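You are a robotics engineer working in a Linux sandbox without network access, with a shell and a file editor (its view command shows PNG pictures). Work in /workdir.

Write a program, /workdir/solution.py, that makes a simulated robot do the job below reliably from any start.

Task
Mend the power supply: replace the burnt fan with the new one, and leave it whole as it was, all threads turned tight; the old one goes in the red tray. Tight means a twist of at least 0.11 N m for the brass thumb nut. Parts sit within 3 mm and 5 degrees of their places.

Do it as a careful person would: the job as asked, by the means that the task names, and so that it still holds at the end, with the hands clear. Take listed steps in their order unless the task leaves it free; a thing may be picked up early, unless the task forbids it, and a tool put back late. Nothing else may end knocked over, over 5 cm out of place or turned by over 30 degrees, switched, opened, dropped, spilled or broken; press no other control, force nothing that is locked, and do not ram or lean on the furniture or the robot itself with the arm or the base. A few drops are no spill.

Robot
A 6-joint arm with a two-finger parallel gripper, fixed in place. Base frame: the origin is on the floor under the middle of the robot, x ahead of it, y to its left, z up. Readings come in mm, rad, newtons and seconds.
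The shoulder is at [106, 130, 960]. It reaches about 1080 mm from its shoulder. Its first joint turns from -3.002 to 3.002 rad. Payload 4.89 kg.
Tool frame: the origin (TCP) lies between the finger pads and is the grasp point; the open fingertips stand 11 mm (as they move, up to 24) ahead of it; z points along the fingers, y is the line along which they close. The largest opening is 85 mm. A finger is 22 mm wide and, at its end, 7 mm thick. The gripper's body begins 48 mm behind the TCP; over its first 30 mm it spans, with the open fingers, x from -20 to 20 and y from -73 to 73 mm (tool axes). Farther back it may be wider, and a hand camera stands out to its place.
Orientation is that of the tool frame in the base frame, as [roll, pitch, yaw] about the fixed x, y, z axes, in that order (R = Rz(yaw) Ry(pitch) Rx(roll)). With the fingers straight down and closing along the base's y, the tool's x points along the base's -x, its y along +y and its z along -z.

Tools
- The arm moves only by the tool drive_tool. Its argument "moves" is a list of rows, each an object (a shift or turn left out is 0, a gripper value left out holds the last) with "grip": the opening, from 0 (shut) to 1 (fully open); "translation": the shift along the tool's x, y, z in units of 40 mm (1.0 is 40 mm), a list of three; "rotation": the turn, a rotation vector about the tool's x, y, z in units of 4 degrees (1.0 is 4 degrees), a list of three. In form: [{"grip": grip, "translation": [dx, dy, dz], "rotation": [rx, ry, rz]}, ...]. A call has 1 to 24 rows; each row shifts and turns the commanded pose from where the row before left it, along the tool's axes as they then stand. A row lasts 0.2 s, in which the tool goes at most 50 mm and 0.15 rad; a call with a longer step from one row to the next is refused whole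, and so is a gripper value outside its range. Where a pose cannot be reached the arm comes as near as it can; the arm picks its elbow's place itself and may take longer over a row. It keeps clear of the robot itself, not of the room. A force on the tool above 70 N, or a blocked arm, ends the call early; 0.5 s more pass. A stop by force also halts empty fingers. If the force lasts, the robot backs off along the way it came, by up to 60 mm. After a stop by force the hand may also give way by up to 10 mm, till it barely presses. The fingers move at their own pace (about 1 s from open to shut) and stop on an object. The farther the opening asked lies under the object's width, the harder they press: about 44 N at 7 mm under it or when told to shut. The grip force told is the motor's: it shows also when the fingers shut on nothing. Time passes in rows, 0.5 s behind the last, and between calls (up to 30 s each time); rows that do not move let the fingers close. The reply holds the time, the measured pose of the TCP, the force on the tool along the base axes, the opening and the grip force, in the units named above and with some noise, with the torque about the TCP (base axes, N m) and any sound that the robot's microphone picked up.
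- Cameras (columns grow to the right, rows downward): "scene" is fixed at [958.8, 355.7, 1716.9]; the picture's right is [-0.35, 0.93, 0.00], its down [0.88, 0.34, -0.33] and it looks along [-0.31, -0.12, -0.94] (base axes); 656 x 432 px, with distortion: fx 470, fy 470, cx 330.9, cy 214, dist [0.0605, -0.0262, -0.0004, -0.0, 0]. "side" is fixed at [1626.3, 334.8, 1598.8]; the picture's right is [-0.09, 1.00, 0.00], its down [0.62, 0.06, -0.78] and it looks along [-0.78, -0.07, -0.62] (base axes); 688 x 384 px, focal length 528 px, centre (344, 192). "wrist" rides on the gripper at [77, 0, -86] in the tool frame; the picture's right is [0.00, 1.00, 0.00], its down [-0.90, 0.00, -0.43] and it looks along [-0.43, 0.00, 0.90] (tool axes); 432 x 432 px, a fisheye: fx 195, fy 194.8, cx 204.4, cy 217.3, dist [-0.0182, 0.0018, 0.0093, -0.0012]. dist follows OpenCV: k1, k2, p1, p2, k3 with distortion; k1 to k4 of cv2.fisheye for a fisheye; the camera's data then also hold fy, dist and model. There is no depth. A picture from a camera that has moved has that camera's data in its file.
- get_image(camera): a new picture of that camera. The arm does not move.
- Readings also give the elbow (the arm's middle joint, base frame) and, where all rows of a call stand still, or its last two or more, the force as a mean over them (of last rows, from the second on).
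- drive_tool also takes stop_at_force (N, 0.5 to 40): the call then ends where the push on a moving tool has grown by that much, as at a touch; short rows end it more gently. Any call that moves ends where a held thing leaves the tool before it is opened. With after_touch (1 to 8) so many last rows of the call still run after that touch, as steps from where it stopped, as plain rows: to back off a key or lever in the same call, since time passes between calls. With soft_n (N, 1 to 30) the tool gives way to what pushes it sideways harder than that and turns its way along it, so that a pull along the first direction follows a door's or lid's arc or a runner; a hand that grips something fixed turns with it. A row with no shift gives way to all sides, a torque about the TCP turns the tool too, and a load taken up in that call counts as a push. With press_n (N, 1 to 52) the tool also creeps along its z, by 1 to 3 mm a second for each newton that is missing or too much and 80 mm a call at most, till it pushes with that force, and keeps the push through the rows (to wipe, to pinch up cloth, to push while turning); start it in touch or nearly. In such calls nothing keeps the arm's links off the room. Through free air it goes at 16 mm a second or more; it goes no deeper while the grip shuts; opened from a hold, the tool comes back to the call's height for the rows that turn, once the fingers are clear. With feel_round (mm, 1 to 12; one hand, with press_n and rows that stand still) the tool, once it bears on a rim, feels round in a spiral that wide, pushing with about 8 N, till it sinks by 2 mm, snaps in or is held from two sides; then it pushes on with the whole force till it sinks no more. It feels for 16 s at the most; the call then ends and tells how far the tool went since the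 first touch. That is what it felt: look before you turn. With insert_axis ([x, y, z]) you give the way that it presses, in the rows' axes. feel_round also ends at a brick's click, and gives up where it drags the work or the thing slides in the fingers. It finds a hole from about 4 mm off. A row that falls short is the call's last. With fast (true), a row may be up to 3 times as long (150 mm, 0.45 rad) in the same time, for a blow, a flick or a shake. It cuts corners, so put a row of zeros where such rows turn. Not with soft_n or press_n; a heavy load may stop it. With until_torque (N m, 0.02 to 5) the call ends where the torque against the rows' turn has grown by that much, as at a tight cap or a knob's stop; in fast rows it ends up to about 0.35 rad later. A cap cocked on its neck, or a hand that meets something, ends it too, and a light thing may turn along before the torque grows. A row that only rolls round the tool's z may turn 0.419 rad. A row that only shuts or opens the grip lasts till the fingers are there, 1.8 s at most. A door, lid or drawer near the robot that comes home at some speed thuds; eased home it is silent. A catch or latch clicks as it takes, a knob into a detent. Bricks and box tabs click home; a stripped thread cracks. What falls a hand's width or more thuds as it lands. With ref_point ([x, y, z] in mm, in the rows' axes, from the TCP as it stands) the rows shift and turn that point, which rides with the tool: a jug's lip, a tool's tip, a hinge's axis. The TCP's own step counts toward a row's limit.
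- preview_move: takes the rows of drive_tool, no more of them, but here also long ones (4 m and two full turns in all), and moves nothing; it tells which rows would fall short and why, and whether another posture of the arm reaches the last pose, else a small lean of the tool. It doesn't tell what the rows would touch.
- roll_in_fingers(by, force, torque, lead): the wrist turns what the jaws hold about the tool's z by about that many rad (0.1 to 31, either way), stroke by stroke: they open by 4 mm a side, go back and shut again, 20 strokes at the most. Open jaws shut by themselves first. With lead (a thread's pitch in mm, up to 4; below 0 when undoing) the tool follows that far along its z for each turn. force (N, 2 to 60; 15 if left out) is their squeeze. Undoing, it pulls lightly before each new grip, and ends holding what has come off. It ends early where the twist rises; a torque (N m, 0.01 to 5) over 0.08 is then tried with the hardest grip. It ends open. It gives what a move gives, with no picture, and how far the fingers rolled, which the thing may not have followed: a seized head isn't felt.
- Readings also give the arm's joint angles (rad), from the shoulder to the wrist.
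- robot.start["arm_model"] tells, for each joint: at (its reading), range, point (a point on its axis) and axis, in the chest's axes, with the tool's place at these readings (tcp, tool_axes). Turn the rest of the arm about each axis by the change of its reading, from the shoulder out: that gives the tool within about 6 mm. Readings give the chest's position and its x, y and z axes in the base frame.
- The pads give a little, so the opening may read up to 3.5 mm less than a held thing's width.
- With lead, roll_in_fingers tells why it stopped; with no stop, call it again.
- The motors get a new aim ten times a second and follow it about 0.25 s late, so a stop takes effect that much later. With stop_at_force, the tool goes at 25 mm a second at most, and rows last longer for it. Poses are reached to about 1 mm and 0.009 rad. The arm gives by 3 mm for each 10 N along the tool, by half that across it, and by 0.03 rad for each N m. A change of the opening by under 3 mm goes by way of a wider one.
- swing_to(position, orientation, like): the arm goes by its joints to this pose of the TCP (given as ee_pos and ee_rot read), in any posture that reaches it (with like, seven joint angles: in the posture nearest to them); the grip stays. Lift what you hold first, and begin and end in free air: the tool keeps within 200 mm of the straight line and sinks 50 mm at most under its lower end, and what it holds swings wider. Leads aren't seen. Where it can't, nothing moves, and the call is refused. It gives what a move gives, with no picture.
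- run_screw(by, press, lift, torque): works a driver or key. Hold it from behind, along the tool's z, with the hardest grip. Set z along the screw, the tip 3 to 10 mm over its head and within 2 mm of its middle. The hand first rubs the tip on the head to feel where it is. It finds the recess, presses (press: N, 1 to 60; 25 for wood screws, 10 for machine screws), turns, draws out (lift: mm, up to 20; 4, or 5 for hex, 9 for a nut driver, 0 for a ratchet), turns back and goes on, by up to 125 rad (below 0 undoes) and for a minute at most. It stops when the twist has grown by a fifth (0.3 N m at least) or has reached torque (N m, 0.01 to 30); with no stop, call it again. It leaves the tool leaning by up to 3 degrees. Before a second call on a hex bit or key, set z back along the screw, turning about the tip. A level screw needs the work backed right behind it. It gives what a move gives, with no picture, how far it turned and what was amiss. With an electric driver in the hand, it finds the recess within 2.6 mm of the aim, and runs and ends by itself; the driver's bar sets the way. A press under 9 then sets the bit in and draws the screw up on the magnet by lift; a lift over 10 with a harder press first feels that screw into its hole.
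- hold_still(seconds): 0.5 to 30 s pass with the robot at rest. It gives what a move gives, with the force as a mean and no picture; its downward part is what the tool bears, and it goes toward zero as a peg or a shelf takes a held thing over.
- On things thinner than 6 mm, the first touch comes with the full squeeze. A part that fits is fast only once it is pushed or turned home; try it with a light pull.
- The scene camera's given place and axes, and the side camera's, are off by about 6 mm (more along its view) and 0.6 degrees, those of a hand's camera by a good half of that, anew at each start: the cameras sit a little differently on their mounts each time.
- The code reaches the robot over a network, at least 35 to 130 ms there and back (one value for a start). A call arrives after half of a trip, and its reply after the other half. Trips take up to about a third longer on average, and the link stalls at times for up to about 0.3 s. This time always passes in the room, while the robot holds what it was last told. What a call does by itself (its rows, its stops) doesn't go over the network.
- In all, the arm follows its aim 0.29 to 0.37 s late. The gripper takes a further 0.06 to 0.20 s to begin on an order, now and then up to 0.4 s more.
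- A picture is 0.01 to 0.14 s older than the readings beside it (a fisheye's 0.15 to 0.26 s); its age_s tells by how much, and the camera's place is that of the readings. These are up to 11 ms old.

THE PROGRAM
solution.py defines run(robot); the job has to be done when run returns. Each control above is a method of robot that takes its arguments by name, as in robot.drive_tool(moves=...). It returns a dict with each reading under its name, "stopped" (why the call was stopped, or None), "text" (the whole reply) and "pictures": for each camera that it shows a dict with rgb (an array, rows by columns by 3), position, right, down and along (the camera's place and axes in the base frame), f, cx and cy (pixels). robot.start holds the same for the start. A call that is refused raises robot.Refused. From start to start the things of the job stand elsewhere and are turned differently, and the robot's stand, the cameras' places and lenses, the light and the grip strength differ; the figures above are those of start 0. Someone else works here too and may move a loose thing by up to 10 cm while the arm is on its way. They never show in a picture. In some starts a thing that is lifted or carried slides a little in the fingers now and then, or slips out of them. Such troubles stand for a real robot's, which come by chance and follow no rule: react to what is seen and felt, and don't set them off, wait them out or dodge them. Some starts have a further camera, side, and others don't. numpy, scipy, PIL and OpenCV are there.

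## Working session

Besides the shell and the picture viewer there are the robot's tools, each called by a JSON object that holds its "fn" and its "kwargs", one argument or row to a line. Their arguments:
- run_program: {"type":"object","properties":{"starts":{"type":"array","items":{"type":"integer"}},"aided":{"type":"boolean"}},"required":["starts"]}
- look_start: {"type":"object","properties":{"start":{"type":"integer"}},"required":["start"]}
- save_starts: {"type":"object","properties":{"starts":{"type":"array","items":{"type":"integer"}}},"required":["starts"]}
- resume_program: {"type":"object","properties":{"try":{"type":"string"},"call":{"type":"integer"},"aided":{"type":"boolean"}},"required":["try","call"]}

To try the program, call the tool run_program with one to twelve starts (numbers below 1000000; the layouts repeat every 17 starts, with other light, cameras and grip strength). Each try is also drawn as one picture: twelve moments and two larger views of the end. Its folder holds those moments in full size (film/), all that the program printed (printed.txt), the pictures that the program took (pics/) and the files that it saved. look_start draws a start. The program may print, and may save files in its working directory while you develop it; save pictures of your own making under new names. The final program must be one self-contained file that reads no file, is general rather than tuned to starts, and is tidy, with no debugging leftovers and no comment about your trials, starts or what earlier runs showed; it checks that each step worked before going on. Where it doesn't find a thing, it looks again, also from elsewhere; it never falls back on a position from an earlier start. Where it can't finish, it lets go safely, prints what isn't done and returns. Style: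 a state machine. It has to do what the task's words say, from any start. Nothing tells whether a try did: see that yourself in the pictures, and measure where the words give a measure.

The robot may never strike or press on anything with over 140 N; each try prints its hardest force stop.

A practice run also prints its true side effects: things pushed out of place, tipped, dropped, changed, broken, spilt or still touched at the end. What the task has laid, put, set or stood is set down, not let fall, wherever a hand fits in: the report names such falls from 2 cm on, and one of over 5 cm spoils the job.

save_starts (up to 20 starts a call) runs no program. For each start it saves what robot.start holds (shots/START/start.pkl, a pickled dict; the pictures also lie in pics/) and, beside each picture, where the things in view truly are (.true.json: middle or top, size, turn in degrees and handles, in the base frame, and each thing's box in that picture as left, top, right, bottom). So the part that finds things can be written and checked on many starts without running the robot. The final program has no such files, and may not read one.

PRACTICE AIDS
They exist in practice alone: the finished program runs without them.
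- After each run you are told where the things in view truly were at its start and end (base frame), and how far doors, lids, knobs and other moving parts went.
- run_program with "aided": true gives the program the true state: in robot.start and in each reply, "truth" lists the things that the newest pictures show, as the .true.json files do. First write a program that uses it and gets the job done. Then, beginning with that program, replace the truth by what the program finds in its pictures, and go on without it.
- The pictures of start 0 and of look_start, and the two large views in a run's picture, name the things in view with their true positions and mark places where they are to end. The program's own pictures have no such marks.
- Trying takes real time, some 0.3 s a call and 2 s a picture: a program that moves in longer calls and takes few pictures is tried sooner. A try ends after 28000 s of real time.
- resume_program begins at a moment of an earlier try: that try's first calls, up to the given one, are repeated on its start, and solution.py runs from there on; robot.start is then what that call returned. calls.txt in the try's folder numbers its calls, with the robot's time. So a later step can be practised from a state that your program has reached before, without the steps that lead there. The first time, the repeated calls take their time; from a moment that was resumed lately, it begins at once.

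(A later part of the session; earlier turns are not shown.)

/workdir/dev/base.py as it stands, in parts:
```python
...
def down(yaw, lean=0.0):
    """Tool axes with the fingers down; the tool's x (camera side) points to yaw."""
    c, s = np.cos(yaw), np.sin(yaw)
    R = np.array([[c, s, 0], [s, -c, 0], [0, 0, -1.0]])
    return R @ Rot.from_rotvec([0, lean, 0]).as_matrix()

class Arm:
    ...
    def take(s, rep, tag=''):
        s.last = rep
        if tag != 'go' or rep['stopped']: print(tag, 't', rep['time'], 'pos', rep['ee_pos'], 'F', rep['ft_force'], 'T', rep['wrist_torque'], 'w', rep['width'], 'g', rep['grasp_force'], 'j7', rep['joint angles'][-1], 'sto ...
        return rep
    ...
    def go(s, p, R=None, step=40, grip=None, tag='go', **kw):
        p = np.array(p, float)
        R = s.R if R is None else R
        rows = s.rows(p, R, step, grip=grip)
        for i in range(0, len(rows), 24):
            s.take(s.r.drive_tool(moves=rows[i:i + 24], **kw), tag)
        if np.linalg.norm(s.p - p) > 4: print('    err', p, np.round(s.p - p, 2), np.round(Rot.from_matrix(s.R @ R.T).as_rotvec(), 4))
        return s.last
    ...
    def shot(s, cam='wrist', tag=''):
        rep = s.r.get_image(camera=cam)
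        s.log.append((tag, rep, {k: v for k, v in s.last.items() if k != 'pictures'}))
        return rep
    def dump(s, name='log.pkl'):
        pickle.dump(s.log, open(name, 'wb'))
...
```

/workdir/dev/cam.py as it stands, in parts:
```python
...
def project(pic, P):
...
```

View /workdir/v/a.png

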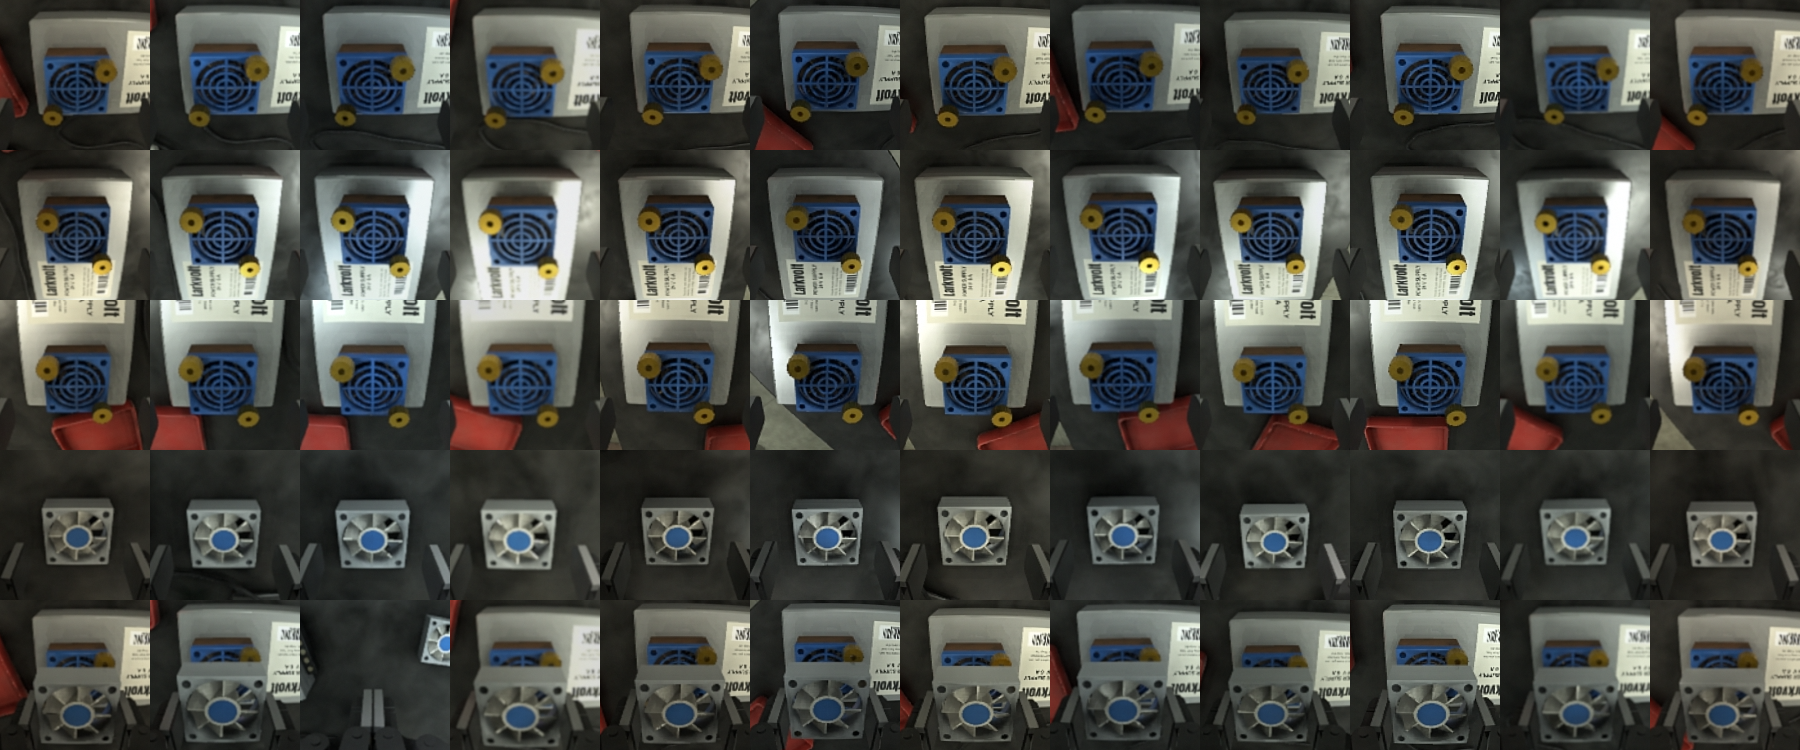

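```bash
cd /workdir; cat > dev/p1_head.py <<'E'
"""Replace the burnt fan of the power supply with the new one.

Lengths are in mm and angles in rad. The supply's frame has its origin in the middle of the fan
seat, on the lid, with x pointing away from the label and z up.
"""
import cv2
import numpy as np
from scipy.optimize import least_squares
from scipy.spatial.transform import Rotation

UP = np.array([0.0, 0.0, 1.0])
QUARTER = np.pi / 2


# ---------------------------------------------------------------- geometry

def wrap(angle, period=2 * np.pi):
    return (angle + period / 2) % period - period / 2


def turn(vector):
    return Rotation.from_rotvec(vector).as_matrix()


def turn_between(start, end):
    """The rotation vector, in the axes of start, that leads to end."""
    return Rotation.from_matrix(start.T @ end).as_rotvec()


class Pose:
    """A place p with axes R."""

    def __init__(self, p, R):
        self.p, self.R = np.array(p, float), R

    @staticmethod
    def level(p, yaw):
        return Pose(p, turn(yaw * UP))

    @staticmethod
    def downward(p, yaw, lean=0.0):
        """The tool with its fingers down and its camera towards yaw; lean tips the camera down."""
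        return Pose(p, turn(yaw * UP) @ np.diag([1.0, -1.0, -1.0]) @ turn([0.0, -lean, 0.0]))

    @property
    def yaw(self):
        return np.arctan2(self.R[1, 0], self.R[0, 0])

    @property
    def tilt(self):
        return np.arccos(min(1.0, abs(self.R[2, 2])))

    def at(self, points):
        return np.asarray(points, float) @ self.R.T + self.p

    def local(self, points):
        return (np.asarray(points, float) - self.p) @ self.R

    def inverse(self):
        return Pose(-self.R.T @ self.p, self.R.T)

    def raised(self, height):
        return Pose(self.p + height * UP, self.R)

    def nudged(self, step):
        """Shifted by step[:3] and turned by step[3:], both in its own axes."""
        return Pose(self.at(step[:3]), self.R @ turn(step[3:]))

    def facing(self, yaw, period=QUARTER):
        """Of the poses that a square part looks alike in, the one turned nearest to yaw."""
        return Pose(self.p, self.R @ turn(np.round(wrap(yaw - self.yaw) / period) * period * UP))

    def __matmul__(self, other):
        return Pose(self.at(other.p), self.R @ other.R)

E
cat > dev/p2_vision.py <<'E'

# ---------------------------------------------------------------- pictures

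RED, GREY = (1.0, 0.0, 0.0), (0.3, 0.4, 0.3)
BLUENESS, YELLOWNESS, REDNESS = (-0.7, 0.0, 0.7), (0.5, 0.5, -1.0), (1.0, -1.0, 0.0)


class View:
    """A picture with its camera; mount corrects the camera's given place and axes."""

    def __init__(self, picture, mount=np.zeros(6)):
        self.data = picture
        self.rgb = picture["rgb"].astype(np.float32)
        axes = np.array([picture["right"], picture["down"], picture["along"]]).T
        self.given = Pose(picture["position"], Rotation.from_matrix(axes).as_matrix())
        self.camera = self.given.nudged(mount)

    def pixels(self, points):
        x, y, z = np.moveaxis(self.camera.local(points), -1, 0)
        k = self.data.get("dist", np.zeros(5))
        if self.data.get("model") == "fisheye":
            radius = np.hypot(x, y) + 1e-9
            angle = np.arctan2(radius, z)
            gain = angle * np.polyval([k[3], k[2], k[1], k[0], 1.0], angle ** 2) / radius
            x, y, seen = x * gain, y * gain, angle < 1.05
        else:
            x, y, ahead = x / np.maximum(z, 1.0), y / np.maximum(z, 1.0), z > 1.0
            r2 = x * x + y * y
            gain = np.polyval([k[4], k[1], k[0], 1.0], r2)
            x, y = (x * gain + 2 * k[2] * x * y + k[3] * (r2 + 2 * x * x),
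                    y * gain + 2 * k[3] * x * y + k[2] * (r2 + 2 * y * y))
            seen = ahead & (r2 < 1.5)
        f = self.data["f"]
        column, row = f * x + self.data["cx"], self.data.get("fy", f) * y + self.data["cy"]
        return np.where(seen, column, -9).astype(np.float32), np.where(seen, row, -9).astype(np.float32)

    def colours(self, points):
        """The colours at a two-dimensional array of points; black outside the picture."""
        return cv2.remap(self.rgb, *self.pixels(points), cv2.INTER_CUBIC)

    def plan(self, middle, reach, cell):
        """A top view of the level plane through middle: its colours and the points they lie at."""
        steps = np.arange(-round(reach / cell), round(reach / cell) + 1) * cell
        x, y = np.meshgrid(steps, steps)
        points = np.dstack([x, y, np.zeros_like(x)]) + middle
        return self.colours(points), points


class Outline:
    """The edges of a flat face: points, normals towards the brighter side, and their groups."""

    def __init__(self, channel, period, reach):
        self.channel, self.period, self.reach = np.float32(channel), period, reach
        self.points, self.normals, self.groups = np.zeros((0, 3)), np.zeros((0, 3)), np.zeros(0, int)

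    def add(self, points, normals, group):
        self.points = np.vstack([self.points, np.c_[points, np.zeros(len(points))]])
        self.normals = np.vstack([self.normals, np.c_[normals, np.zeros(len(points))]])
        self.groups = np.r_[self.groups, np.full(len(points), group)]

    def circle(self, middle, radius, sign, count, group, off_axes=0.0):
        angles = (np.arange(count) + 0.5) * 2 * np.pi / count
        outward = np.c_[np.cos(angles), np.sin(angles)]
        outward = outward[np.abs(radius * outward).min(axis=1) >= off_axes]
        self.add(middle + radius * outward, sign * outward, group)

    def box(self, half_x, half_y, sign, count, group):
        along = np.linspace(-0.8, 0.8, count)[:, None]
        for normal in np.array([(1, 0), (0, 1), (-1, 0), (0, -1)]):
            points = (normal + along * normal[::-1]) * (half_x, half_y)
            self.add(points, np.tile(sign * normal, (count, 1)), group)


CORNERS = np.array([(20.0, 20.0), (-20.0, 20.0), (-20.0, -20.0), (20.0, -20.0)])


def guard_outline():
    outline = Outline(BLUENESS, QUARTER, 1.6)
    for corner in CORNERS:
        outline.circle(corner, 2.4, 1, 16, 0)
    for group, (radius, sign) in enumerate([(7, -1), (10.7, 1), (12.7, -1), (16.2, 1), (18.2, -1), (22.5, 1)], 1):
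        outline.circle((0, 0), radius, sign, 4 * round(0.6 * radius), group, off_axes=2.5)
    for axis in np.array([(1, 0), (0, 1), (-1, 0), (0, -1)]):
        for side in (axis[::-1], -axis[::-1]):
            outline.add(np.outer([8.8, 14.4, 19.8, 20.8], axis) + side, np.tile(-side, (4, 1)), 7)
    outline.box(25, 25, -1, 14, 8)
    return outline


def fan_outline():
    outline = Outline(RED, QUARTER, 1.6)
    for corner in CORNERS:
        outline.circle(corner, 2.4, 1, 24, 0)
    outline.circle((0, 0), 9.0, 1, 40, 1)
    outline.circle((0, 0), 11.0, -1, 24, 2)
    return outline


def vent_outline():
    outline = Outline(GREY, QUARTER, 1.1)
    for i in range(-4, 5):
        for j in range(-4, 5):
            if i * i + j * j <= 17:
                outline.circle((4.8 * i, 4.8 * j), 1.35, 1, 8, 0)
    return outline


def tray_outline():
    outline = Outline(REDNESS, np.pi, 4.0)
    outline.box(50, 55, -1, 30, 0)
    return outline


GUARD_FACE, FAN_FACE, VENT_FACE, TRAY_RIM = guard_outline(), fan_outline(), vent_outline(), tray_outline()


def search(view, outline, middle, reach, count=1, cell=1.0):
    """The level poses at middle's height, within reach of it, that the outline matches best."""
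    size = int(np.ceil(np.linalg.norm(outline.points, axis=1).max() / cell)) + 1
    colours, points = view.plan(middle, reach + size * cell, cell)
    image = cv2.GaussianBlur(colours @ outline.channel, (0, 0), 0.6)
    slopes = np.dstack([cv2.Sobel(image, cv2.CV_32F, *order) / 8 for order in ((1, 0), (0, 1))])
    slopes /= np.linalg.norm(slopes, axis=2, keepdims=True) + 2.0
    yaws = np.linspace(0, outline.period, round(outline.period / 0.06), endpoint=False)
    scores = []
    for yaw in yaws:
        R = turn(yaw * UP)
        cells = np.round(outline.points @ R.T / cell).astype(int) + size
        template = np.zeros((2 * size + 1, 2 * size + 1, 2), np.float32)
        np.add.at(template, (cells[:, 1], cells[:, 0]), (outline.normals @ R.T)[:, :2])
        scores.append(cv2.matchTemplate(slopes, template, cv2.TM_CCORR) / len(cells))
    best, best_yaw = np.max(scores, axis=0), yaws[np.argmax(scores, axis=0)]
    found = []
    for _ in range(count):
        row, column = np.unravel_index(best.argmax(), best.shape)
        found.append((best[row, column], Pose.level(points[row + size, column + size], best_yaw[row, column])))
        cv2.circle(best, (int(column), int(row)), size // 2, -1.0, -1)
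    return found


def trace(view, pose, outline, reach):
    """Rays (camera axes) to the edges found beside the outline's points, and how clear they are."""
    offsets = np.linspace(-reach, reach, 25)
    lines = outline.points[:, None] + offsets[:, None] * outline.normals[:, None]
    half = 0.2 * outline.reach * outline.normals[:, None]
    rise = (view.colours(pose.at(lines + half)) - view.colours(pose.at(lines - half))) @ outline.channel
    peak = rise.argmax(axis=1)
    inside = (peak > 0) & (peak < len(offsets) - 1)
    peak = np.clip(peak, 1, len(offsets) - 2)
    before, top, after = (rise[np.arange(len(peak)), peak + k] for k in (-1, 0, 1))
    shift = np.clip(0.5 * (after - before) / np.maximum(2 * top - before - after, 1e-3), -1, 1)
    offset = offsets[peak] + shift * (offsets[1] - offsets[0])
    rays = view.camera.local(pose.at(outline.points + offset[:, None] * outline.normals))
    return rays, inside * np.clip((top - 1.5) / 4.0, 0, 1)


def misfit(camera, pose, outline, rays, clarity):
    """How far the rays miss the outline. Blur widens a group's edges alike, so that is left out."""
    eye, directions = pose.local(camera.p), rays @ camera.R.T @ pose.R
    hits = eye - directions * (eye[2] / directions[:, 2:])
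    errors = np.sum((hits - outline.points) * outline.normals, axis=1)
    weights = clarity * np.exp(-(errors / 0.8) ** 2) + 1e-9
    swell = np.bincount(outline.groups, errors * weights) / np.bincount(outline.groups, weights)
    return errors - np.clip(swell, -0.5, 0.5)[outline.groups]


LEVEL, LEVEL_ANY_HEIGHT, IN_FINGERS, FREE = [0, 1, 5], [0, 1, 2, 5], [0, 1, 2, 4, 5], [0, 1, 2, 3, 4, 5]


def fit(view, pose, outline, freedoms=LEVEL):
    """Refines a pose on the picture's edges. Gives it with the share of the outline that was seen."""
    spread = np.eye(6)[freedoms] * (1, 1, 1, 0.03, 0.03, 0.03)
    for reach in (1.3, 1.0, 0.7, 0.6):
        rays, clarity = trace(view, pose, outline, reach * outline.reach)

        def errors(step):
            missed = misfit(view.camera, pose.nudged(step @ spread), outline, rays, clarity)
            return np.r_[clarity * missed, 0.05 * step]

        solved = least_squares(errors, np.zeros(len(spread)), loss="cauchy", f_scale=0.2 * reach * outline.reach)
        pose = pose.nudged(solved.x @ spread)
    close = np.abs(misfit(view.camera, pose, outline, rays, clarity)) < 0.25 * outline.reach
    return pose, float(np.mean(close & (clarity > 0.3)))


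def calibrate(views, poses, outline, mount):
    """The correction of the hand camera's mount, from views of one level face that stands still."""
    traces = [trace(view, pose, outline, 0.6 * outline.reach) for view, pose in zip(views, poses)]
    scale = np.array([1, 1, 1, 0.003, 0.003, 0.003])

    def face(unknowns):
        return Pose.level(poses[0].p + unknowns[6:9], poses[0].yaw + 0.03 * unknowns[9])

    def errors(unknowns):
        missed = [clarity * misfit(view.given.nudged(unknowns[:6] * scale), face(unknowns), outline, rays, clarity)
                  for view, (rays, clarity) in zip(views, traces)]
        return np.concatenate(missed)

    def with_prior(unknowns):
        return np.r_[errors(unknowns), 0.1 * unknowns[:6]]

    unknowns = least_squares(with_prior, np.r_[mount / scale, np.zeros(4)]).x
    unknowns = least_squares(with_prior, unknowns, loss="cauchy", f_scale=0.25).x
    return unknowns[:6] * scale, face(unknowns), float(np.median(np.abs(errors(unknowns))))

E
cat > dev/t1.py <<'E'
import pickle, time
exec(open('dev/p1_head.py').read()+open('dev/p2_vision.py').read())
np.set_printoptions(precision=2,suppress=True,linewidth=200)
def tr(rep,name):
    return [t for t in rep['truth'] if t['name']==name][0]
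for s in range(1,13):
    L=pickle.load(open(f'runs/007_start{s}/log.pkl','rb'))
    G=[r for t,r,l in L if t=='guard']
    g=tr(G[0],'blue fan guard'); c=np.array(g['centre'])+[0,0,4]
    mount=np.zeros(6); t0=time.time()
    views=[View(r['pictures']['wrist']) for r in G]
    poses=[];sc=[]
    for v in views:
        (a,p),=search(v,GUARD_FACE,c,15)
        p,q=fit(v,p.facing(np.radians(g['yaw'])),GUARD_FACE,LEVEL_ANY_HEIGHT); poses.append(p); sc+= [a,q]
    mount,face,res=calibrate(views,poses,GUARD_FACE,mount)
    views=[View(r['pictures']['wrist'],mount) for r in G]
    d=[fit(v,face,GUARD_FACE)[0] for v in views]
    print(s,np.array(sc),views[0].given.R@mount[:3],np.degrees(mount[3:]),'face-true',face.p-c,round(np.degrees(face.yaw)-g['yaw'],2),'res %.2f'%res,'spread',np.array([np.linalg.norm(p.p-face.p) for p in d]),'%.1fs'%(time.time()-t0))
E
python3 dev/t1.py
```

```text
1 [0.51 0.54 0.47 0.52 0.5  0.54 0.55 0.65] [-0.94  0.39 -0.59] [ 0.17 -0.67  1.64] face-true [ 0.58  1.36 -2.2 ] -1.35 res 0.11 spread [0.09 0.09 0.13 0.05] 0.4s
2 [0.47 0.58 0.47 0.6  0.45 0.63 0.53 0.56] [ 0.76 -0.14 -0.82] [-1.18  1.06  0.79] face-true [1.08 0.06 6.94] -0.47 res 0.13 spread [0.16 0.15 0.25 0.27] 0.4s
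3 [0.45 0.57 0.5  0.63 0.48 0.59 0.51 0.63] [ 0.73  2.22 40.61] [0.06 0.24 0.47] face-true [-1.23  0.68 44.85] -0.86 res 0.11 spread [0.03 0.05 0.03 0.07] 0.4s
4 [0.4  0.57 0.43 0.62 0.44 0.58 0.47 0.58] [  0.65   3.92 -10.05] [0.93 0.46 0.03] face-true [-1.55  0.46 -6.62] -0.06 res 0.11 spread [0.34 0.13 0.16 0.04] 0.4s
5 [0.55 0.62 0.53 0.59 0.56 0.58 0.58 0.62] [ 5.29 -1.36  0.9 ] [ 0.51  0.65 -0.07] face-true [-1.39  0.88  1.02] -0.08 res 0.11 spread [0.07 0.07 0.04 0.05] 0.4s
6 [0.57 0.56 0.54 0.59 0.55 0.57 0.59 0.62] [-0.51 -2.2  -1.86] [0.02 0.28 0.25] face-true [ 0.85  0.02 -2.93] -0.37 res 0.10 spread [0.13 0.03 0.1  0.04] 0.3s
7 [0.52 0.64 0.52 0.64 0.54 0.64 0.55 0.67] [-0.7   1.29 -0.76] [-0.6  -0.86 -0.06] face-true [-0.96 -0.06  3.32] -0.09 res 0.13 spread [0.12 0.06 0.04 0.17] 0.3s
8 [0.51 0.59 0.56 0.59 0.53 0.59 0.55 0.58] [2.72 1.98 0.98] [-0.2   0.63  0.32] face-true [ 0.09 -0.84  3.32] 0.2 res 0.12 spread [0.18 0.06 0.18 0.14] 0.3s
9 [0.51 0.59 0.53 0.6  0.52 0.57 0.53 0.59] [-2.38 -0.68 -0.37] [0.44 0.28 0.06] face-true [ 0.93 -0.26 -4.93] 0.19 res 0.11 spread [0.02 0.03 0.01 0.04] 0.3s
10 [0.55 0.62 0.55 0.59 0.55 0.63 0.56 0.64] [ 5.05 -0.33 35.03] [ 0.93 -0.21  0.  ] face-true [-0.62  0.42 35.85] -0.43 res 0.13 spread [0.03 0.04 0.01 0.02] 0.4s
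11 [0.46 0.54 0.48 0.59 0.53 0.59 0.5  0.57] [ 0.07 -1.75  0.12] [ 0.11  0.05 -0.15] face-true [-1.12  0.06 -2.83] 0.67 res 0.09 spread [0.12 0.03 0.03 0.09] 0.4s
12 [0.51 0.55 0.49 0.51 0.52 0.56 0.5  0.56] [ 19.47 -31.76   4.2 ] [  0.62  12.41 -25.89] face-true [-1.03 -0.65  1.14] 28.53 res 0.08 spread [0.09 0.09 0.05 0.02] 0.4s
```

```bash
cd /workdir; cat > dev/t2.py <<'E'
import pickle, time
exec(open('dev/p1_head.py').read()+open('dev/p2_vision.py').read())
np.set_printoptions(precision=2,suppress=True,linewidth=200)
def draw(v,p,o,h=30,ch=None):
    u=np.arange(-h,h,h/200); X,Y=np.meshgrid(u,-u)
    im=v.colours(p.at(np.dstack([X,Y,0*X])))
    im=im[:,:,::-1] if ch is None else np.dstack([im@o.channel]*3)
    im=np.clip(im*250/np.percentile(im,99),0,255).astype(np.uint8).copy()
    rays,cl=trace(v,p,o,0.6*o.reach)
    eye,d=p.local(v.camera.p),rays@v.camera.R.T@p.R
    hits=eye-d*(eye[2]/d[:,2:])
    for q,hh,c in zip(o.points,hits,cl):
        cv2.circle(im,(int((q[0]+h)*200/h),int((h-q[1])*200/h)),1,(0,255,0),-1)
        if c>0.3: cv2.circle(im,(int((hh[0]+h)*200/h),int((h-hh[1])*200/h)),1,(0,0,255),-1)
    e=np.sum((hits-o.points)*o.normals,1)
    print('swell',np.array([np.median(e[(o.groups==g)&(cl>0.3)]) for g in np.unique(o.groups)]),'clear',np.array([np.mean(cl[o.groups==g]>0.3) for g in np.unique(o.groups)]))
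    return im
if __name__=='__main__':
    L=pickle.load(open('runs/006_start0/log.pkl','rb'))
    y=np.radians(-21); ims=[]
    for i,c,yaw,o,ch in [(5,[724,378,758],y,GUARD_FACE,None),(5,[724,378,758],y,GUARD_FACE,1),(2,[778,463,826],y,GUARD_FACE,1),(7,[778.4,463.5,818],y,FAN_FACE,1),(11,[778.4,463.5,798],y,VENT_FACE,None),(14,[584,534,770],np.radians(-41),FAN_FACE,1)]:
        v=View(L[i][1]['pictures']['wrist'])
        (a,p),=search(v,o,np.array(c,float),15)
        p,q=fit(v,p.facing(yaw),o,LEVEL_ANY_HEIGHT); print(a,q,p.p-c,np.degrees(p.yaw-yaw))
        ims.append(draw(v,p,o,ch=ch))
    cv2.imwrite('v/a.png',np.vstack([np.hstack(ims[r:r+3]) for r in range(0,len(ims),3)]))
E
python3 dev/t2.py
```

```text
0.7899647 0.7310126582278481 [-0.03  1.89 -1.39] -0.4482064806986435
swell [-0.29 -0.87  0.11 -0.64 -0.16 -0.62 -0.4  -0.57 -0.06] clear [0.98 0.62 1.   0.88 1.   0.92 0.92 0.78 0.89]
0.7899647 0.7310126582278481 [-0.03  1.89 -1.39] -0.4482064806986435
swell [-0.29 -0.87  0.11 -0.64 -0.16 -0.62 -0.4  -0.57 -0.06] clear [0.98 0.62 1.   0.88 1.   0.92 0.92 0.78 0.89]
0.7789145 0.7120253164556962 [ 0.43  0.97 -2.72] -0.7540175234215086
swell [-0.16 -0.8  -0.01 -0.7  -0.05 -0.65 -0.37 -0.57 -0.14] clear [0.94 0.62 1.   0.83 1.   0.86 0.94 0.81 0.82]
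0.43692827 0.6 [-1.43  1.54 -1.48] 0.975020311706317
swell [-0.16 -0.4   0.28] clear [0.48 1.   1.  ]
0.8665041 0.8267543859649122 [-0.05  0.95 -2.29] -0.3785100139082865
swell [-0.07] clear [1.]
0.75718963 0.7 [ 1.09  0.87 -3.39] -0.08174361325840696
swell [-0.06 -0.25  0.18] clear [1.   0.88 0.79]
```

View /workdir/v/a.png

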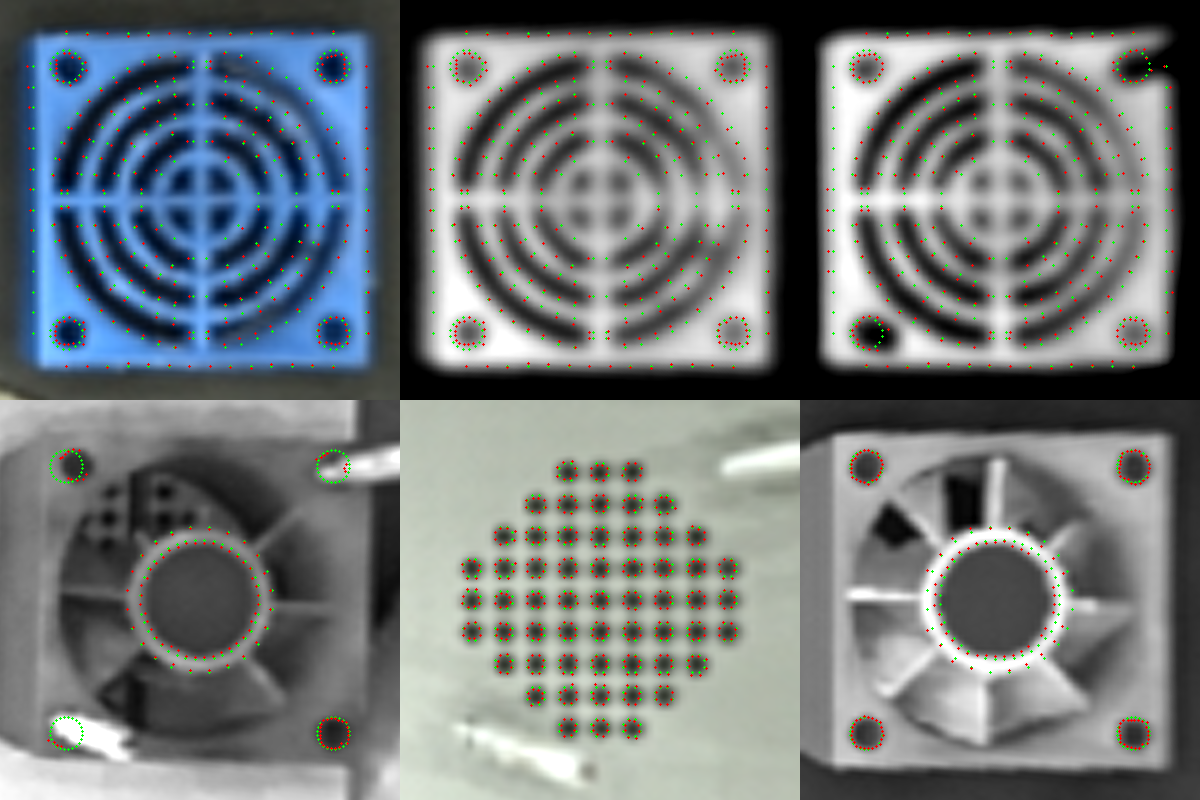

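```bash
cd /workdir
awk '$2>518 && $2<530' runs/006_start0/calls.txt
cat > dev/e6.py <<'E'
def run(robot):
    a = Arm(robot)
    y = np.radians(-21)
    def views(c, y, tag):
        c = np.array(c, float)
        for k, (dy, lean, off, h) in enumerate([(np.pi * 1.5, 0, 0, 60), (np.pi * 1.5, 0.3, 25, 60), (np.pi, -0.2, -25, 60), (np.pi, 0.3, 0, 60), (np.pi / 2, 0.25, 25, 60), (np.pi / 2, 0, -20, 80)]):
            R = down(y + dy, lean)
            a.go(np.r_[a.p[:2], 885]); a.go(a.p, down(np.arctan2(a.R[1, 0], a.R[0, 0]))); a.turn(y + dy)
            p = c - R[:, 2] * h + R[:, 1] * off
            a.go(np.r_[p[:2], 885], R); a.go(p, R); a.take(robot.hold_still(seconds=0.5), 'go'); a.shot(tag=tag)
    views([778.4, 463.5, 802], y, 'vent')
    views([724, 378, 815], y, 'guard')
    views([584, 534, 790], np.radians(-41), 'new')
    a.dump()
E
cat dev/base.py dev/e6.py > solution.py
```

```text
180 518.3 s drive_tool
181 519.9 s drive_tool
182 520.0 s get_image
183 521.5 s drive_tool
184 522.5 s drive_tool
185 523.5 s drive_tool
186 524.8 s drive_tool
187 525.8 s drive_tool
188 526.8 s drive_tool
189 527.8 s drive_tool
190 528.9 s drive_tool
191 529.9 s drive_tool
```

```bash
cd /workdir; awk '$2>503 && $2<519' runs/006_start0/calls.txt | tr '\n' ';'
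```

```text
168 505.2 s drive_tool;169 505.4 s get_image;170 507.0 s drive_tool;171 507.1 s get_image;172 508.1 s drive_tool;173 508.3 s get_image;174 509.3 s drive_tool;175 510.9 s drive_tool;176 511.0 s get_image;177 512.7 s drive_tool;178 514.3 s drive_tool;179 514.4 s get_image;180 518.3 s drive_tool;
```

{"fn": "resume_program", "kwargs": {
  "try": "006_start0",
  "call": 179,
  "aided": true
}}

```text
start 0: the program ran to its end; ended at 646 s after 126 calls; force stops 0; side effects: none; picture: runs/008_start0/film.png
truly, at the start (base frame, mm): power supply module middle [739.0, 479.0, 791.0], turned -21.0 degrees; new fan middle [584.0, 534.0, 760.0], turned -41.0 degrees; blue fan guard middle [779.0, 464.0, 822.0], turned -21.0 degrees; brass thumb nut middle [753.0, 453.0, 832.0], turned -21.0 degrees; brass thumb nut middle [804.0, 476.0, 832.0], turned -21.0 degrees; burnt fan middle [779.0, 464.0, 808.0], turned -21.0 degrees; red tray top [881.0, 386.0, 754.0], turned -50.0 degrees
truly, at the end (base frame, mm): power supply module middle [739.0, 478.0, 791.0], turned -21.0 degrees; new fan middle [584.0, 534.0, 760.0], turned -41.0 degrees; blue fan guard middle [724.0, 378.0, 754.0], turned -21.0 degrees; brass thumb nut middle [711.0, 458.0, 804.0], turned 158.0 degrees; brass thumb nut middle [734.0, 515.0, 804.0], turned -165.0 degrees; burnt fan middle [879.0, 384.0, 764.0], turned -50.0 degrees; red tray top [881.0, 386.0, 754.0], turned -50.0 degrees; soldering iron middle [793.0, 787.0, 789.0], turned 45.0 degrees; solder reel middle [823.0, 713.0, 761.0], turned 45.0 degrees; iron stand middle [802.0, 795.0, 779.0], turned -45.0 degrees; iron cord middle [892.0, 650.0, 755.0]; red tray middle [881.0, 386.0,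 761.0], turned -50.0 degrees; brass wool tip cleaner middle [896.0, 787.0, 763.0], turned -45.0 degrees; cleaning dish middle [800.0, 897.0, 760.0], turned -45.0 degrees
truly, parts that move: station power switch turns from -12 (shut) to 12 (open) degrees: -12 at the start, -12 to -12 on the way, -12 at the end; top grey drawer unit drawer slides from 0 (shut) to 455 (open) mm: 0 at the start, 0 to 0 on the way, 0 at the end
    err [761.41478757 489.01271157 859.32018935] [-1.81 -2.61  8.68] [ 0.0173 -0.0135 -0.0018]
    err [794.95351283 457.14570177 859.32018935] [-3.15 -2.85 24.78] [ 0.0023 -0.0062  0.0006]
    err [597.38191587 522.36727801 847.32018935] [-3.88  0.73  1.08] [-0.0011  0.001   0.0005]
```

```bash
cd /workdir; cat > dev/t3.py <<'E'
import glob
exec(open('dev/t2.py').read().split("if __name__")[0])
L=pickle.load(open(sorted(glob.glob('runs/008_start0'))[0]+'/log.pkl','rb'))
y=np.radians(-21)
P=lambda tag:[r['pictures']['wrist'] for t,r,l in L if t==tag]
c=np.array([778.4,463.5,798]); mount=np.zeros(6)
for it in range(2):
    views=[View(p,mount) for p in P('vent')]
    poses=[fit(v,search(v,VENT_FACE,c,15)[0][1].facing(y),VENT_FACE,LEVEL_ANY_HEIGHT)[0] for v in views]
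    mount,face,res=calibrate(views,poses,VENT_FACE,mount)
    print(mount[:3],np.degrees(mount[3:]),face.p,np.degrees(face.yaw),res)
def multi(tag,o,c,yaw,label):
    views=[View(p,mount) for p in P(tag)]
    out=[]
    for v in views:
        p,q=fit(v,search(v,o,np.array(c,float),15)[0][1].facing(yaw),o,LEVEL); 
        p2,q2=fit(v,p,o,LEVEL_ANY_HEIGHT)
        print(label,p.p,round(np.degrees(p.yaw),2),round(q,2),'free z',p2.p); out.append((v,p))
    return out
multi('vent',VENT_FACE,c,y,'vent')
G=multi('guard',GUARD_FACE,[724,378,758],y,'guard')
N=multi('new',FAN_FACE,[584,534,770],np.radians(-41),'new')
pickle.dump(mount,open('v/mount0.pkl','wb'))
E
python3 dev/t3.py
```

```text
[-1.9   1.47 -3.82] [0.39 0.21 0.5 ] [777.18 463.76 799.45] -21.85542894282066 0.1644859413475513
[-1.97  1.38 -3.8 ] [0.37 0.24 0.47] [777.18 463.77 799.4 ] -21.816568016038737 0.1651221744888289
vent [777.33 464.21 798.  ] -21.71 0.72 free z [777.06 463.41 799.68]
vent [777.48 464.09 798.  ] -21.81 0.69 free z [776.99 463.77 800.26]
vent [778.37 463.65 798.  ] -21.78 0.68 free z [777.27 463.75 799.41]
vent [777.4  463.69 798.  ] -21.87 0.78 free z [777.21 463.74 799.17]
vent [776.89 463.57 798.  ] -21.95 0.77 free z [777.1  463.73 799.12]
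vent [777.09 463.19 798.  ] -21.84 0.72 free z [777.2  464.39 800.61]
guard [722.7  379.66 758.  ] -21.53 0.68 free z [722.45 378.95 760.16]
guard [722.83 379.18 758.  ] -21.43 0.75 free z [722.42 378.84 760.9 ]
guard [723.27 379.54 758.  ] -21.87 0.6 free z [722.8  379.59 758.81]
guard [722.63 379.3  758.  ] -21.49 0.72 free z [722.33 379.3  760.23]
guard [722.67 379.42 758.  ] -21.99 0.75 free z [722.59 379.39 757.69]
guard [722.85 379.35 758.  ] -21.5 0.68 free z [722.83 379.31 757.82]
new [583.11 534.93 770.  ] -41.5 0.78 free z [583.33 535.15 769.27]
new [582.97 534.78 770.  ] -41.88 0.82 free z [582.92 534.8  769.96]
new [583.63 534.23 770.  ] -41.27 0.65 free z [583.37 534.41 770.21]
new [583.01 534.5  770.  ] -41.39 0.84 free z [583.   534.49 770.02]
new [583.34 534.99 770.  ] -41.44 0.84 free z [583.51 534.97 770.49]
new [582.98 534.74 770.  ] -41.62 0.76 free z [582.94 534.69 769.9 ]
```

```bash
cd /workdir
cat > dev/t4.py <<'E'
exec(open('dev/t2.py').read().split("if __name__")[0])
L=pickle.load(open('runs/008_start0/log.pkl','rb'))
y=np.radians(-21); mount=pickle.load(open('v/mount0.pkl','rb'))
pics=[r['pictures']['wrist'] for t,r,l in L if t=='vent']; RD=[l for t,r,l in L if t=='vent']
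c=np.array([778.4,463.5,798])
IJ=np.array([(i,j,0) for i in range(-4,5) for j in range(-4,5) if i*i+j*j<=17],float)
obs=[]
for pic,l in zip(pics,RD):
    v=View(pic,mount)
    p,q=fit(v,search(v,VENT_FACE,c,15)[0][1].facing(y),VENT_FACE,LEVEL_ANY_HEIGHT)
    u=np.linspace(-2.4,2.4,25); X,Y=np.meshgrid(u,u); pts=[]
    for d in IJ*4.8:
        for it in range(3):
            G=np.dstack([X,Y,0*X])+d; im=v.colours(p.at(G)).mean(2); w=np.clip(np.percentile(im,70)-im,0,None)*(X**2+Y**2<2.3**2)
            d=(G*w[...,None]).sum((0,1))/w.sum()
        pts.append(d)
    obs.append(np.array(v.pixels(p.at(np.array(pts)))).T.astype(float))
    T=Pose(l['ee_pos'],Rotation.from_euler('xyz',l['ee_rot']).as_matrix()); h=T.inverse()@v.given
    print(h.p,np.degrees(Rotation.from_matrix(h.R).as_rotvec()),pic['age_s'])
import sys; sys.path.insert(0,'dev'); import cam
def res(x):
    out=[]
    for pic,o in zip(pics,obs):
        C=View(pic,x[:6]*[1,1,1,.003,.003,.003]).camera
        d=dict(pic,position=C.p,right=C.R[:,0],down=C.R[:,1],along=C.R[:,2],f=pic['f']+x[11],fy=pic['fy']+x[11]+x[14],cx=pic['cx']+x[12],cy=pic['cy']+x[13])
        out.append(cam.project(d,Pose.level(c+x[6:9],y+x[9]*0.01745).at(IJ*(4.8+0.01*x[10])))-o)
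    return np.array(out)
for free in (list(range(10)),list(range(11)),list(range(12)),list(range(15))):
    S=np.eye(15)[free]
    r=least_squares(lambda z:res(z@S).ravel(),np.zeros(len(free)),loss='soft_l1',f_scale=0.2)
    e=res(r.x@S); print(r.x,'rms %.3f'%np.sqrt((e**2).mean()),'means',e.mean(1).ravel())
E
python3 dev/t4.py
```

```text
[ 76.86   1.31 -86.95] [-20.14 -19.95  88.3 ] 0.197
[ 76.64   1.16 -87.07] [-20.   -19.98  88.32] 0.195
[ 77.86   0.55 -87.02] [-19.96 -19.91  88.38] 0.205
[ 78.37   0.41 -86.34] [-20.04 -19.91  88.34] 0.186
[ 76.91  -1.26 -86.75] [-19.85 -19.92  88.36] 0.177
[ 77.24  -1.11 -87.36] [-19.92 -19.96  88.29] 0.189
[-1.8   1.07 -3.8   1.69  1.05  2.51 -1.18  0.26  1.22 -0.75] rms 0.226 means [ 0.    0.14 -0.04 -0.08  0.14 -0.12  0.02  0.    0.    0.02  0.03  0.04]
[-1.8   0.37 -3.67  0.6   1.07  1.62 -1.18  0.27  0.91 -0.6   1.21] rms 0.222 means [-0.    0.15 -0.02 -0.09  0.12 -0.11  0.01  0.01  0.01  0.01  0.03  0.03]
[-1.82  0.37 -4.2   0.6   1.1   1.62 -1.18  0.27  0.91 -0.6   1.18  0.57] rms 0.222 means [-0.    0.15 -0.02 -0.08  0.12 -0.11  0.01  0.01  0.01  0.01  0.03  0.03]
[ -1.87   0.28  -4.47 -10.21  -7.97   1.32  -1.18   0.28   0.78  -0.54   1.14   0.95  -5.36   6.27   0.14] rms 0.222 means [ 0.    0.12 -0.02 -0.07  0.11 -0.1   0.01  0.01  0.01  0.01  0.03  0.02]
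```

```bash
cd /workdir
python3 - <<'E'
s=open('dev/p2_vision.py').read()
old=s[s.index('class View:'):s.index('    def pixels(')]
new='''def given_camera(picture):
    axes = np.array([picture["right"], picture["down"], picture["along"]]).T
    return Pose(picture["position"], Rotation.from_matrix(axes).as_matrix())


class View:
    """A picture with the pose of its camera and, for the hand camera, that of the tool."""

    def __init__(self, picture, camera, tool=None):
        self.data, self.camera, self.tool = picture, camera, tool
        self.rgb = picture["rgb"].astype(np.float32)

'''
s=s.replace(old,new)
s=s.replace('''    def add(self, points, normals, group):
        self.points = np.vstack([self.points, np.c_[points, np.zeros(len(points))]])''','''    def add(self, points, normals, group, z=0.0):
        self.points = np.vstack([self.points, np.c_[points, np.full(len(points), z)]])''')
s=s.replace("count, group, off_axes=0.0):","count, group, z=0.0, off_axes=0.0):").replace("sign * outward, group)","sign * outward, group, z)")
s=s.replace("hits = eye - directions * (eye[2] / directions[:, 2:])","hits = eye - directions * ((eye[2] - outline.points[:, 2:]) / directions[:, 2:])")
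s=s[:s.index('def calibrate(')]+'''def calibrate(views, poses, outline, mount):
    """The hand camera's pose on the tool, from several views of one level face that stands still.

    Gives it with the face's pose and the typical miss.
    """
    traces = [trace(view, pose, outline, 0.6 * outline.reach) for view, pose in zip(views, poses)]
    weights = [clarity for _, clarity in traces]

    def unpack(unknowns):
        return (mount.nudged(unknowns[:6] * (1, 1, 1, 0.002, 0.002, 0.002)),
                Pose.level(poses[0].p + unknowns[6:9], poses[0].yaw + 0.03 * unknowns[9]))

    def misses(unknowns):
        camera, face = unpack(unknowns)
        return [misfit(view.tool @ camera, face, outline, *traced) for view, traced in zip(views, traces)]

    def errors(unknowns):
        return np.concatenate([w * m for w, m in zip(weights, misses(unknowns))] + [0.3 * unknowns[:6]])

    unknowns = np.zeros(10)
    for _ in range(4):
        unknowns = least_squares(errors, unknowns).x
        weights = [clarity / np.hypot(1, m / 0.3) for (_, clarity), m in zip(traces, misses(unknowns))]
    return (*unpack(unknowns), float(np.median(np.abs(np.concatenate(misses(unknowns))))))

'''
s=s.replace("(4.8 * i, 4.8 * j), 1.35","(4.81 * i, 4.81 * j), 1.4")
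s=s.replace("[(7, -1), (10.7, 1), (12.7, -1), (16.2, 1), (18.2, -1), (22.5, 1)]","[(7.8, -1), (10.7, 1), (13.4, -1), (16.2, 1), (18.8, -1), (22.1, 1)]")
s=s.replace("axis) + side,","axis) + 1.5 * side,").replace("[8.8, 14.4, 19.8, 20.8]","[9.2, 14.8, 20.0, 20.8]")
open('dev/p2_vision.py','w').write(s)
s=open('dev/t2.py').read().split("if __name__")[0]
s=s.replace("hits=eye-d*(eye[2]/d[:,2:])","hits=eye-d*((eye[2]-o.points[:,2:])/d[:,2:])")
s+='''
NOM=Pose([77,0,-86],Rotation.from_matrix(np.array([[0,1,0],[-0.9032,0,-0.4293],[-0.4293,0,0.9032]]).T).as_matrix())
def toolof(l): return Pose(l['ee_pos'],Rotation.from_euler('xyz',l['ee_rot']).as_matrix())
def mk(e,mount): return View(e[1]['pictures']['wrist'],toolof(e[2])@mount,toolof(e[2]))
'''
open('dev/t2.py','w').write(s)
E
cat > dev/t3.py <<'E'
exec(open('dev/t2.py').read())
L=pickle.load(open('runs/008_start0/log.pkl','rb'))
y=np.radians(-21)
P=lambda tag:[e for e in L if e[0]==tag]
def cal(tag,o,c,y):
    mount=NOM
    views=[mk(e,mount) for e in P(tag)]
    poses=[fit(v,search(v,o,np.array(c,float),15)[0][1].facing(y),o,LEVEL_ANY_HEIGHT)[0] for v in views]
    mount,face,res=calibrate(views,poses,o,mount)
    print(tag,mount.p,np.degrees(turn_between(NOM.R,mount.R)),face.p,np.degrees(face.yaw),res)
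    return mount
cal('guard',GUARD_FACE,[724,378,758],y); cal('new',FAN_FACE,[584,534,770],np.radians(-41))
mount=cal('vent',VENT_FACE,[778.4,463.5,798],y)
pickle.dump((mount.p,mount.R),open('v/mount0.pkl','wb'))
import copy
def groups(tag,o,c,yaw,sets):
    views=[mk(e,mount) for e in P(tag)]
    ps=[fit(v,search(v,o,np.array(c,float),15)[0][1].facing(yaw),o,LEVEL_ANY_HEIGHT)[0] for v in views]
    for gs in sets:
        oo=copy.copy(o); m=np.isin(o.groups,gs); oo.points,oo.normals,oo.groups=o.points[m],o.normals[m],o.groups[m]
        T=[trace(v,p,oo,1.2) for v,p in zip(views,ps)]
        def e(x): return np.concatenate([cl*misfit(v.camera,Pose.level(ps[0].p+x[:3],ps[0].yaw+x[3]*.03),oo,r,cl) for v,(r,cl) in zip(views,T)]+[[x[3]*0.1]])
        r=least_squares(e,np.zeros(4),loss='cauchy',f_scale=0.3)
        print(tag,gs,ps[0].p+r.x[:3],np.degrees(ps[0].yaw+r.x[3]*.03).round(2),np.median(abs(e(r.x))).round(3))
    print('single',np.array([p.p for p in ps]).tolist() and np.array([p.p-c for p in ps]).ravel())
groups('guard',GUARD_FACE,[724,378,758],y,[[0],[1,2],[3,4],[5,6],[7],[8]])
for ch in [(0,0,1),(-0.5,0,1)]:
    GUARD_FACE.channel=np.float32(ch); print(ch)
    groups('guard',GUARD_FACE,[724,378,758],y,[[0],[1,2,3,4,5,6],[7],[8]])
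groups('new',FAN_FACE,[584,534,770],np.radians(-41),[[0],[1],[2]])
E
python3 dev/t3.py
```

```text
guard [ 78.91  -1.45 -90.45] [-0.08  0.14 -0.02] [724.06 378.54 757.37] -21.167815824077874 0.21386843302538064
new [ 78.19  -1.34 -90.31] [ 0.06  0.1  -0.22] [584.24 534.07 769.51] -40.92622200023165 0.23174171455118722
vent [ 78.28  -1.84 -90.14] [0.07 0.25 0.05] [778.32 462.93 798.13] -21.420982413076935 0.17926665306095474
guard [0] [724.09 378.57 756.67] -21.28 0.242
guard [1, 2] [724.07 378.52 757.21] -22.44 0.113
guard [3, 4] [724.05 378.53 757.2 ] -30.6 0.108
guard [5, 6] [724.04 378.55 756.93] -10.6 0.172
guard [7] [724.28 378.42 756.65] -21.11 0.145
guard [8] [724.04 378.66 757.12] -21.03 0.209
single [ 0.02  0.55 -0.78 -0.14  0.23 -0.52 -0.3   0.62 -0.01  0.28  0.61 -2.42 -0.14  0.36 -2.73 -0.03  0.32 -2.07]
(0, 0, 1)
guard [0] [724.02 378.59 757.32] -21.22 0.224
guard [1, 2, 3, 4, 5, 6] [724.08 378.57 757.23] -30.71 0.192
guard [7] [724.15 378.51 756.6 ] -21.17 0.241
guard [8] [723.91 378.43 757.93] -21.03 0.209
single [-0.02  0.5  -0.47 -0.2   0.27 -0.65  0.16  0.54 -0.58 -0.04  0.71 -0.06  0.34  0.75  0.16  0.05  0.52 -0.96]
(-0.5, 0, 1)
guard [0] [724.04 378.57 757.16] -21.22 0.238
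guard [1, 2, 3, 4, 5, 6] [724.08 378.57 757.22] -31.35 0.188
guard [7] [724.12 378.44 756.74] -21.29 0.222
guard [8] [723.89 378.36 757.69] -21.21 0.239
single [-0.03  0.6  -0.74 -0.25  0.21 -0.11 -0.14  0.6  -0.12  0.1   0.64 -1.29  0.19  0.6  -0.75  0.07  0.55 -0.98]
new [0] [584.25 534.05 769.59] -41.18 0.206
new [1] [584.25 534.09 768.37] -45.44 0.169
new [2] [584.23 534.11 768.29] -41.75 0.207
single [ 0.24  0.16 -1.22 -0.12 -0.12 -0.19  0.17 -0.   -0.45  0.15  0.17  0.12  0.68  0.4  -0.3   0.28  0.21 -0.42]<string>:240: RuntimeWarning: invalid value encountered in divide
```

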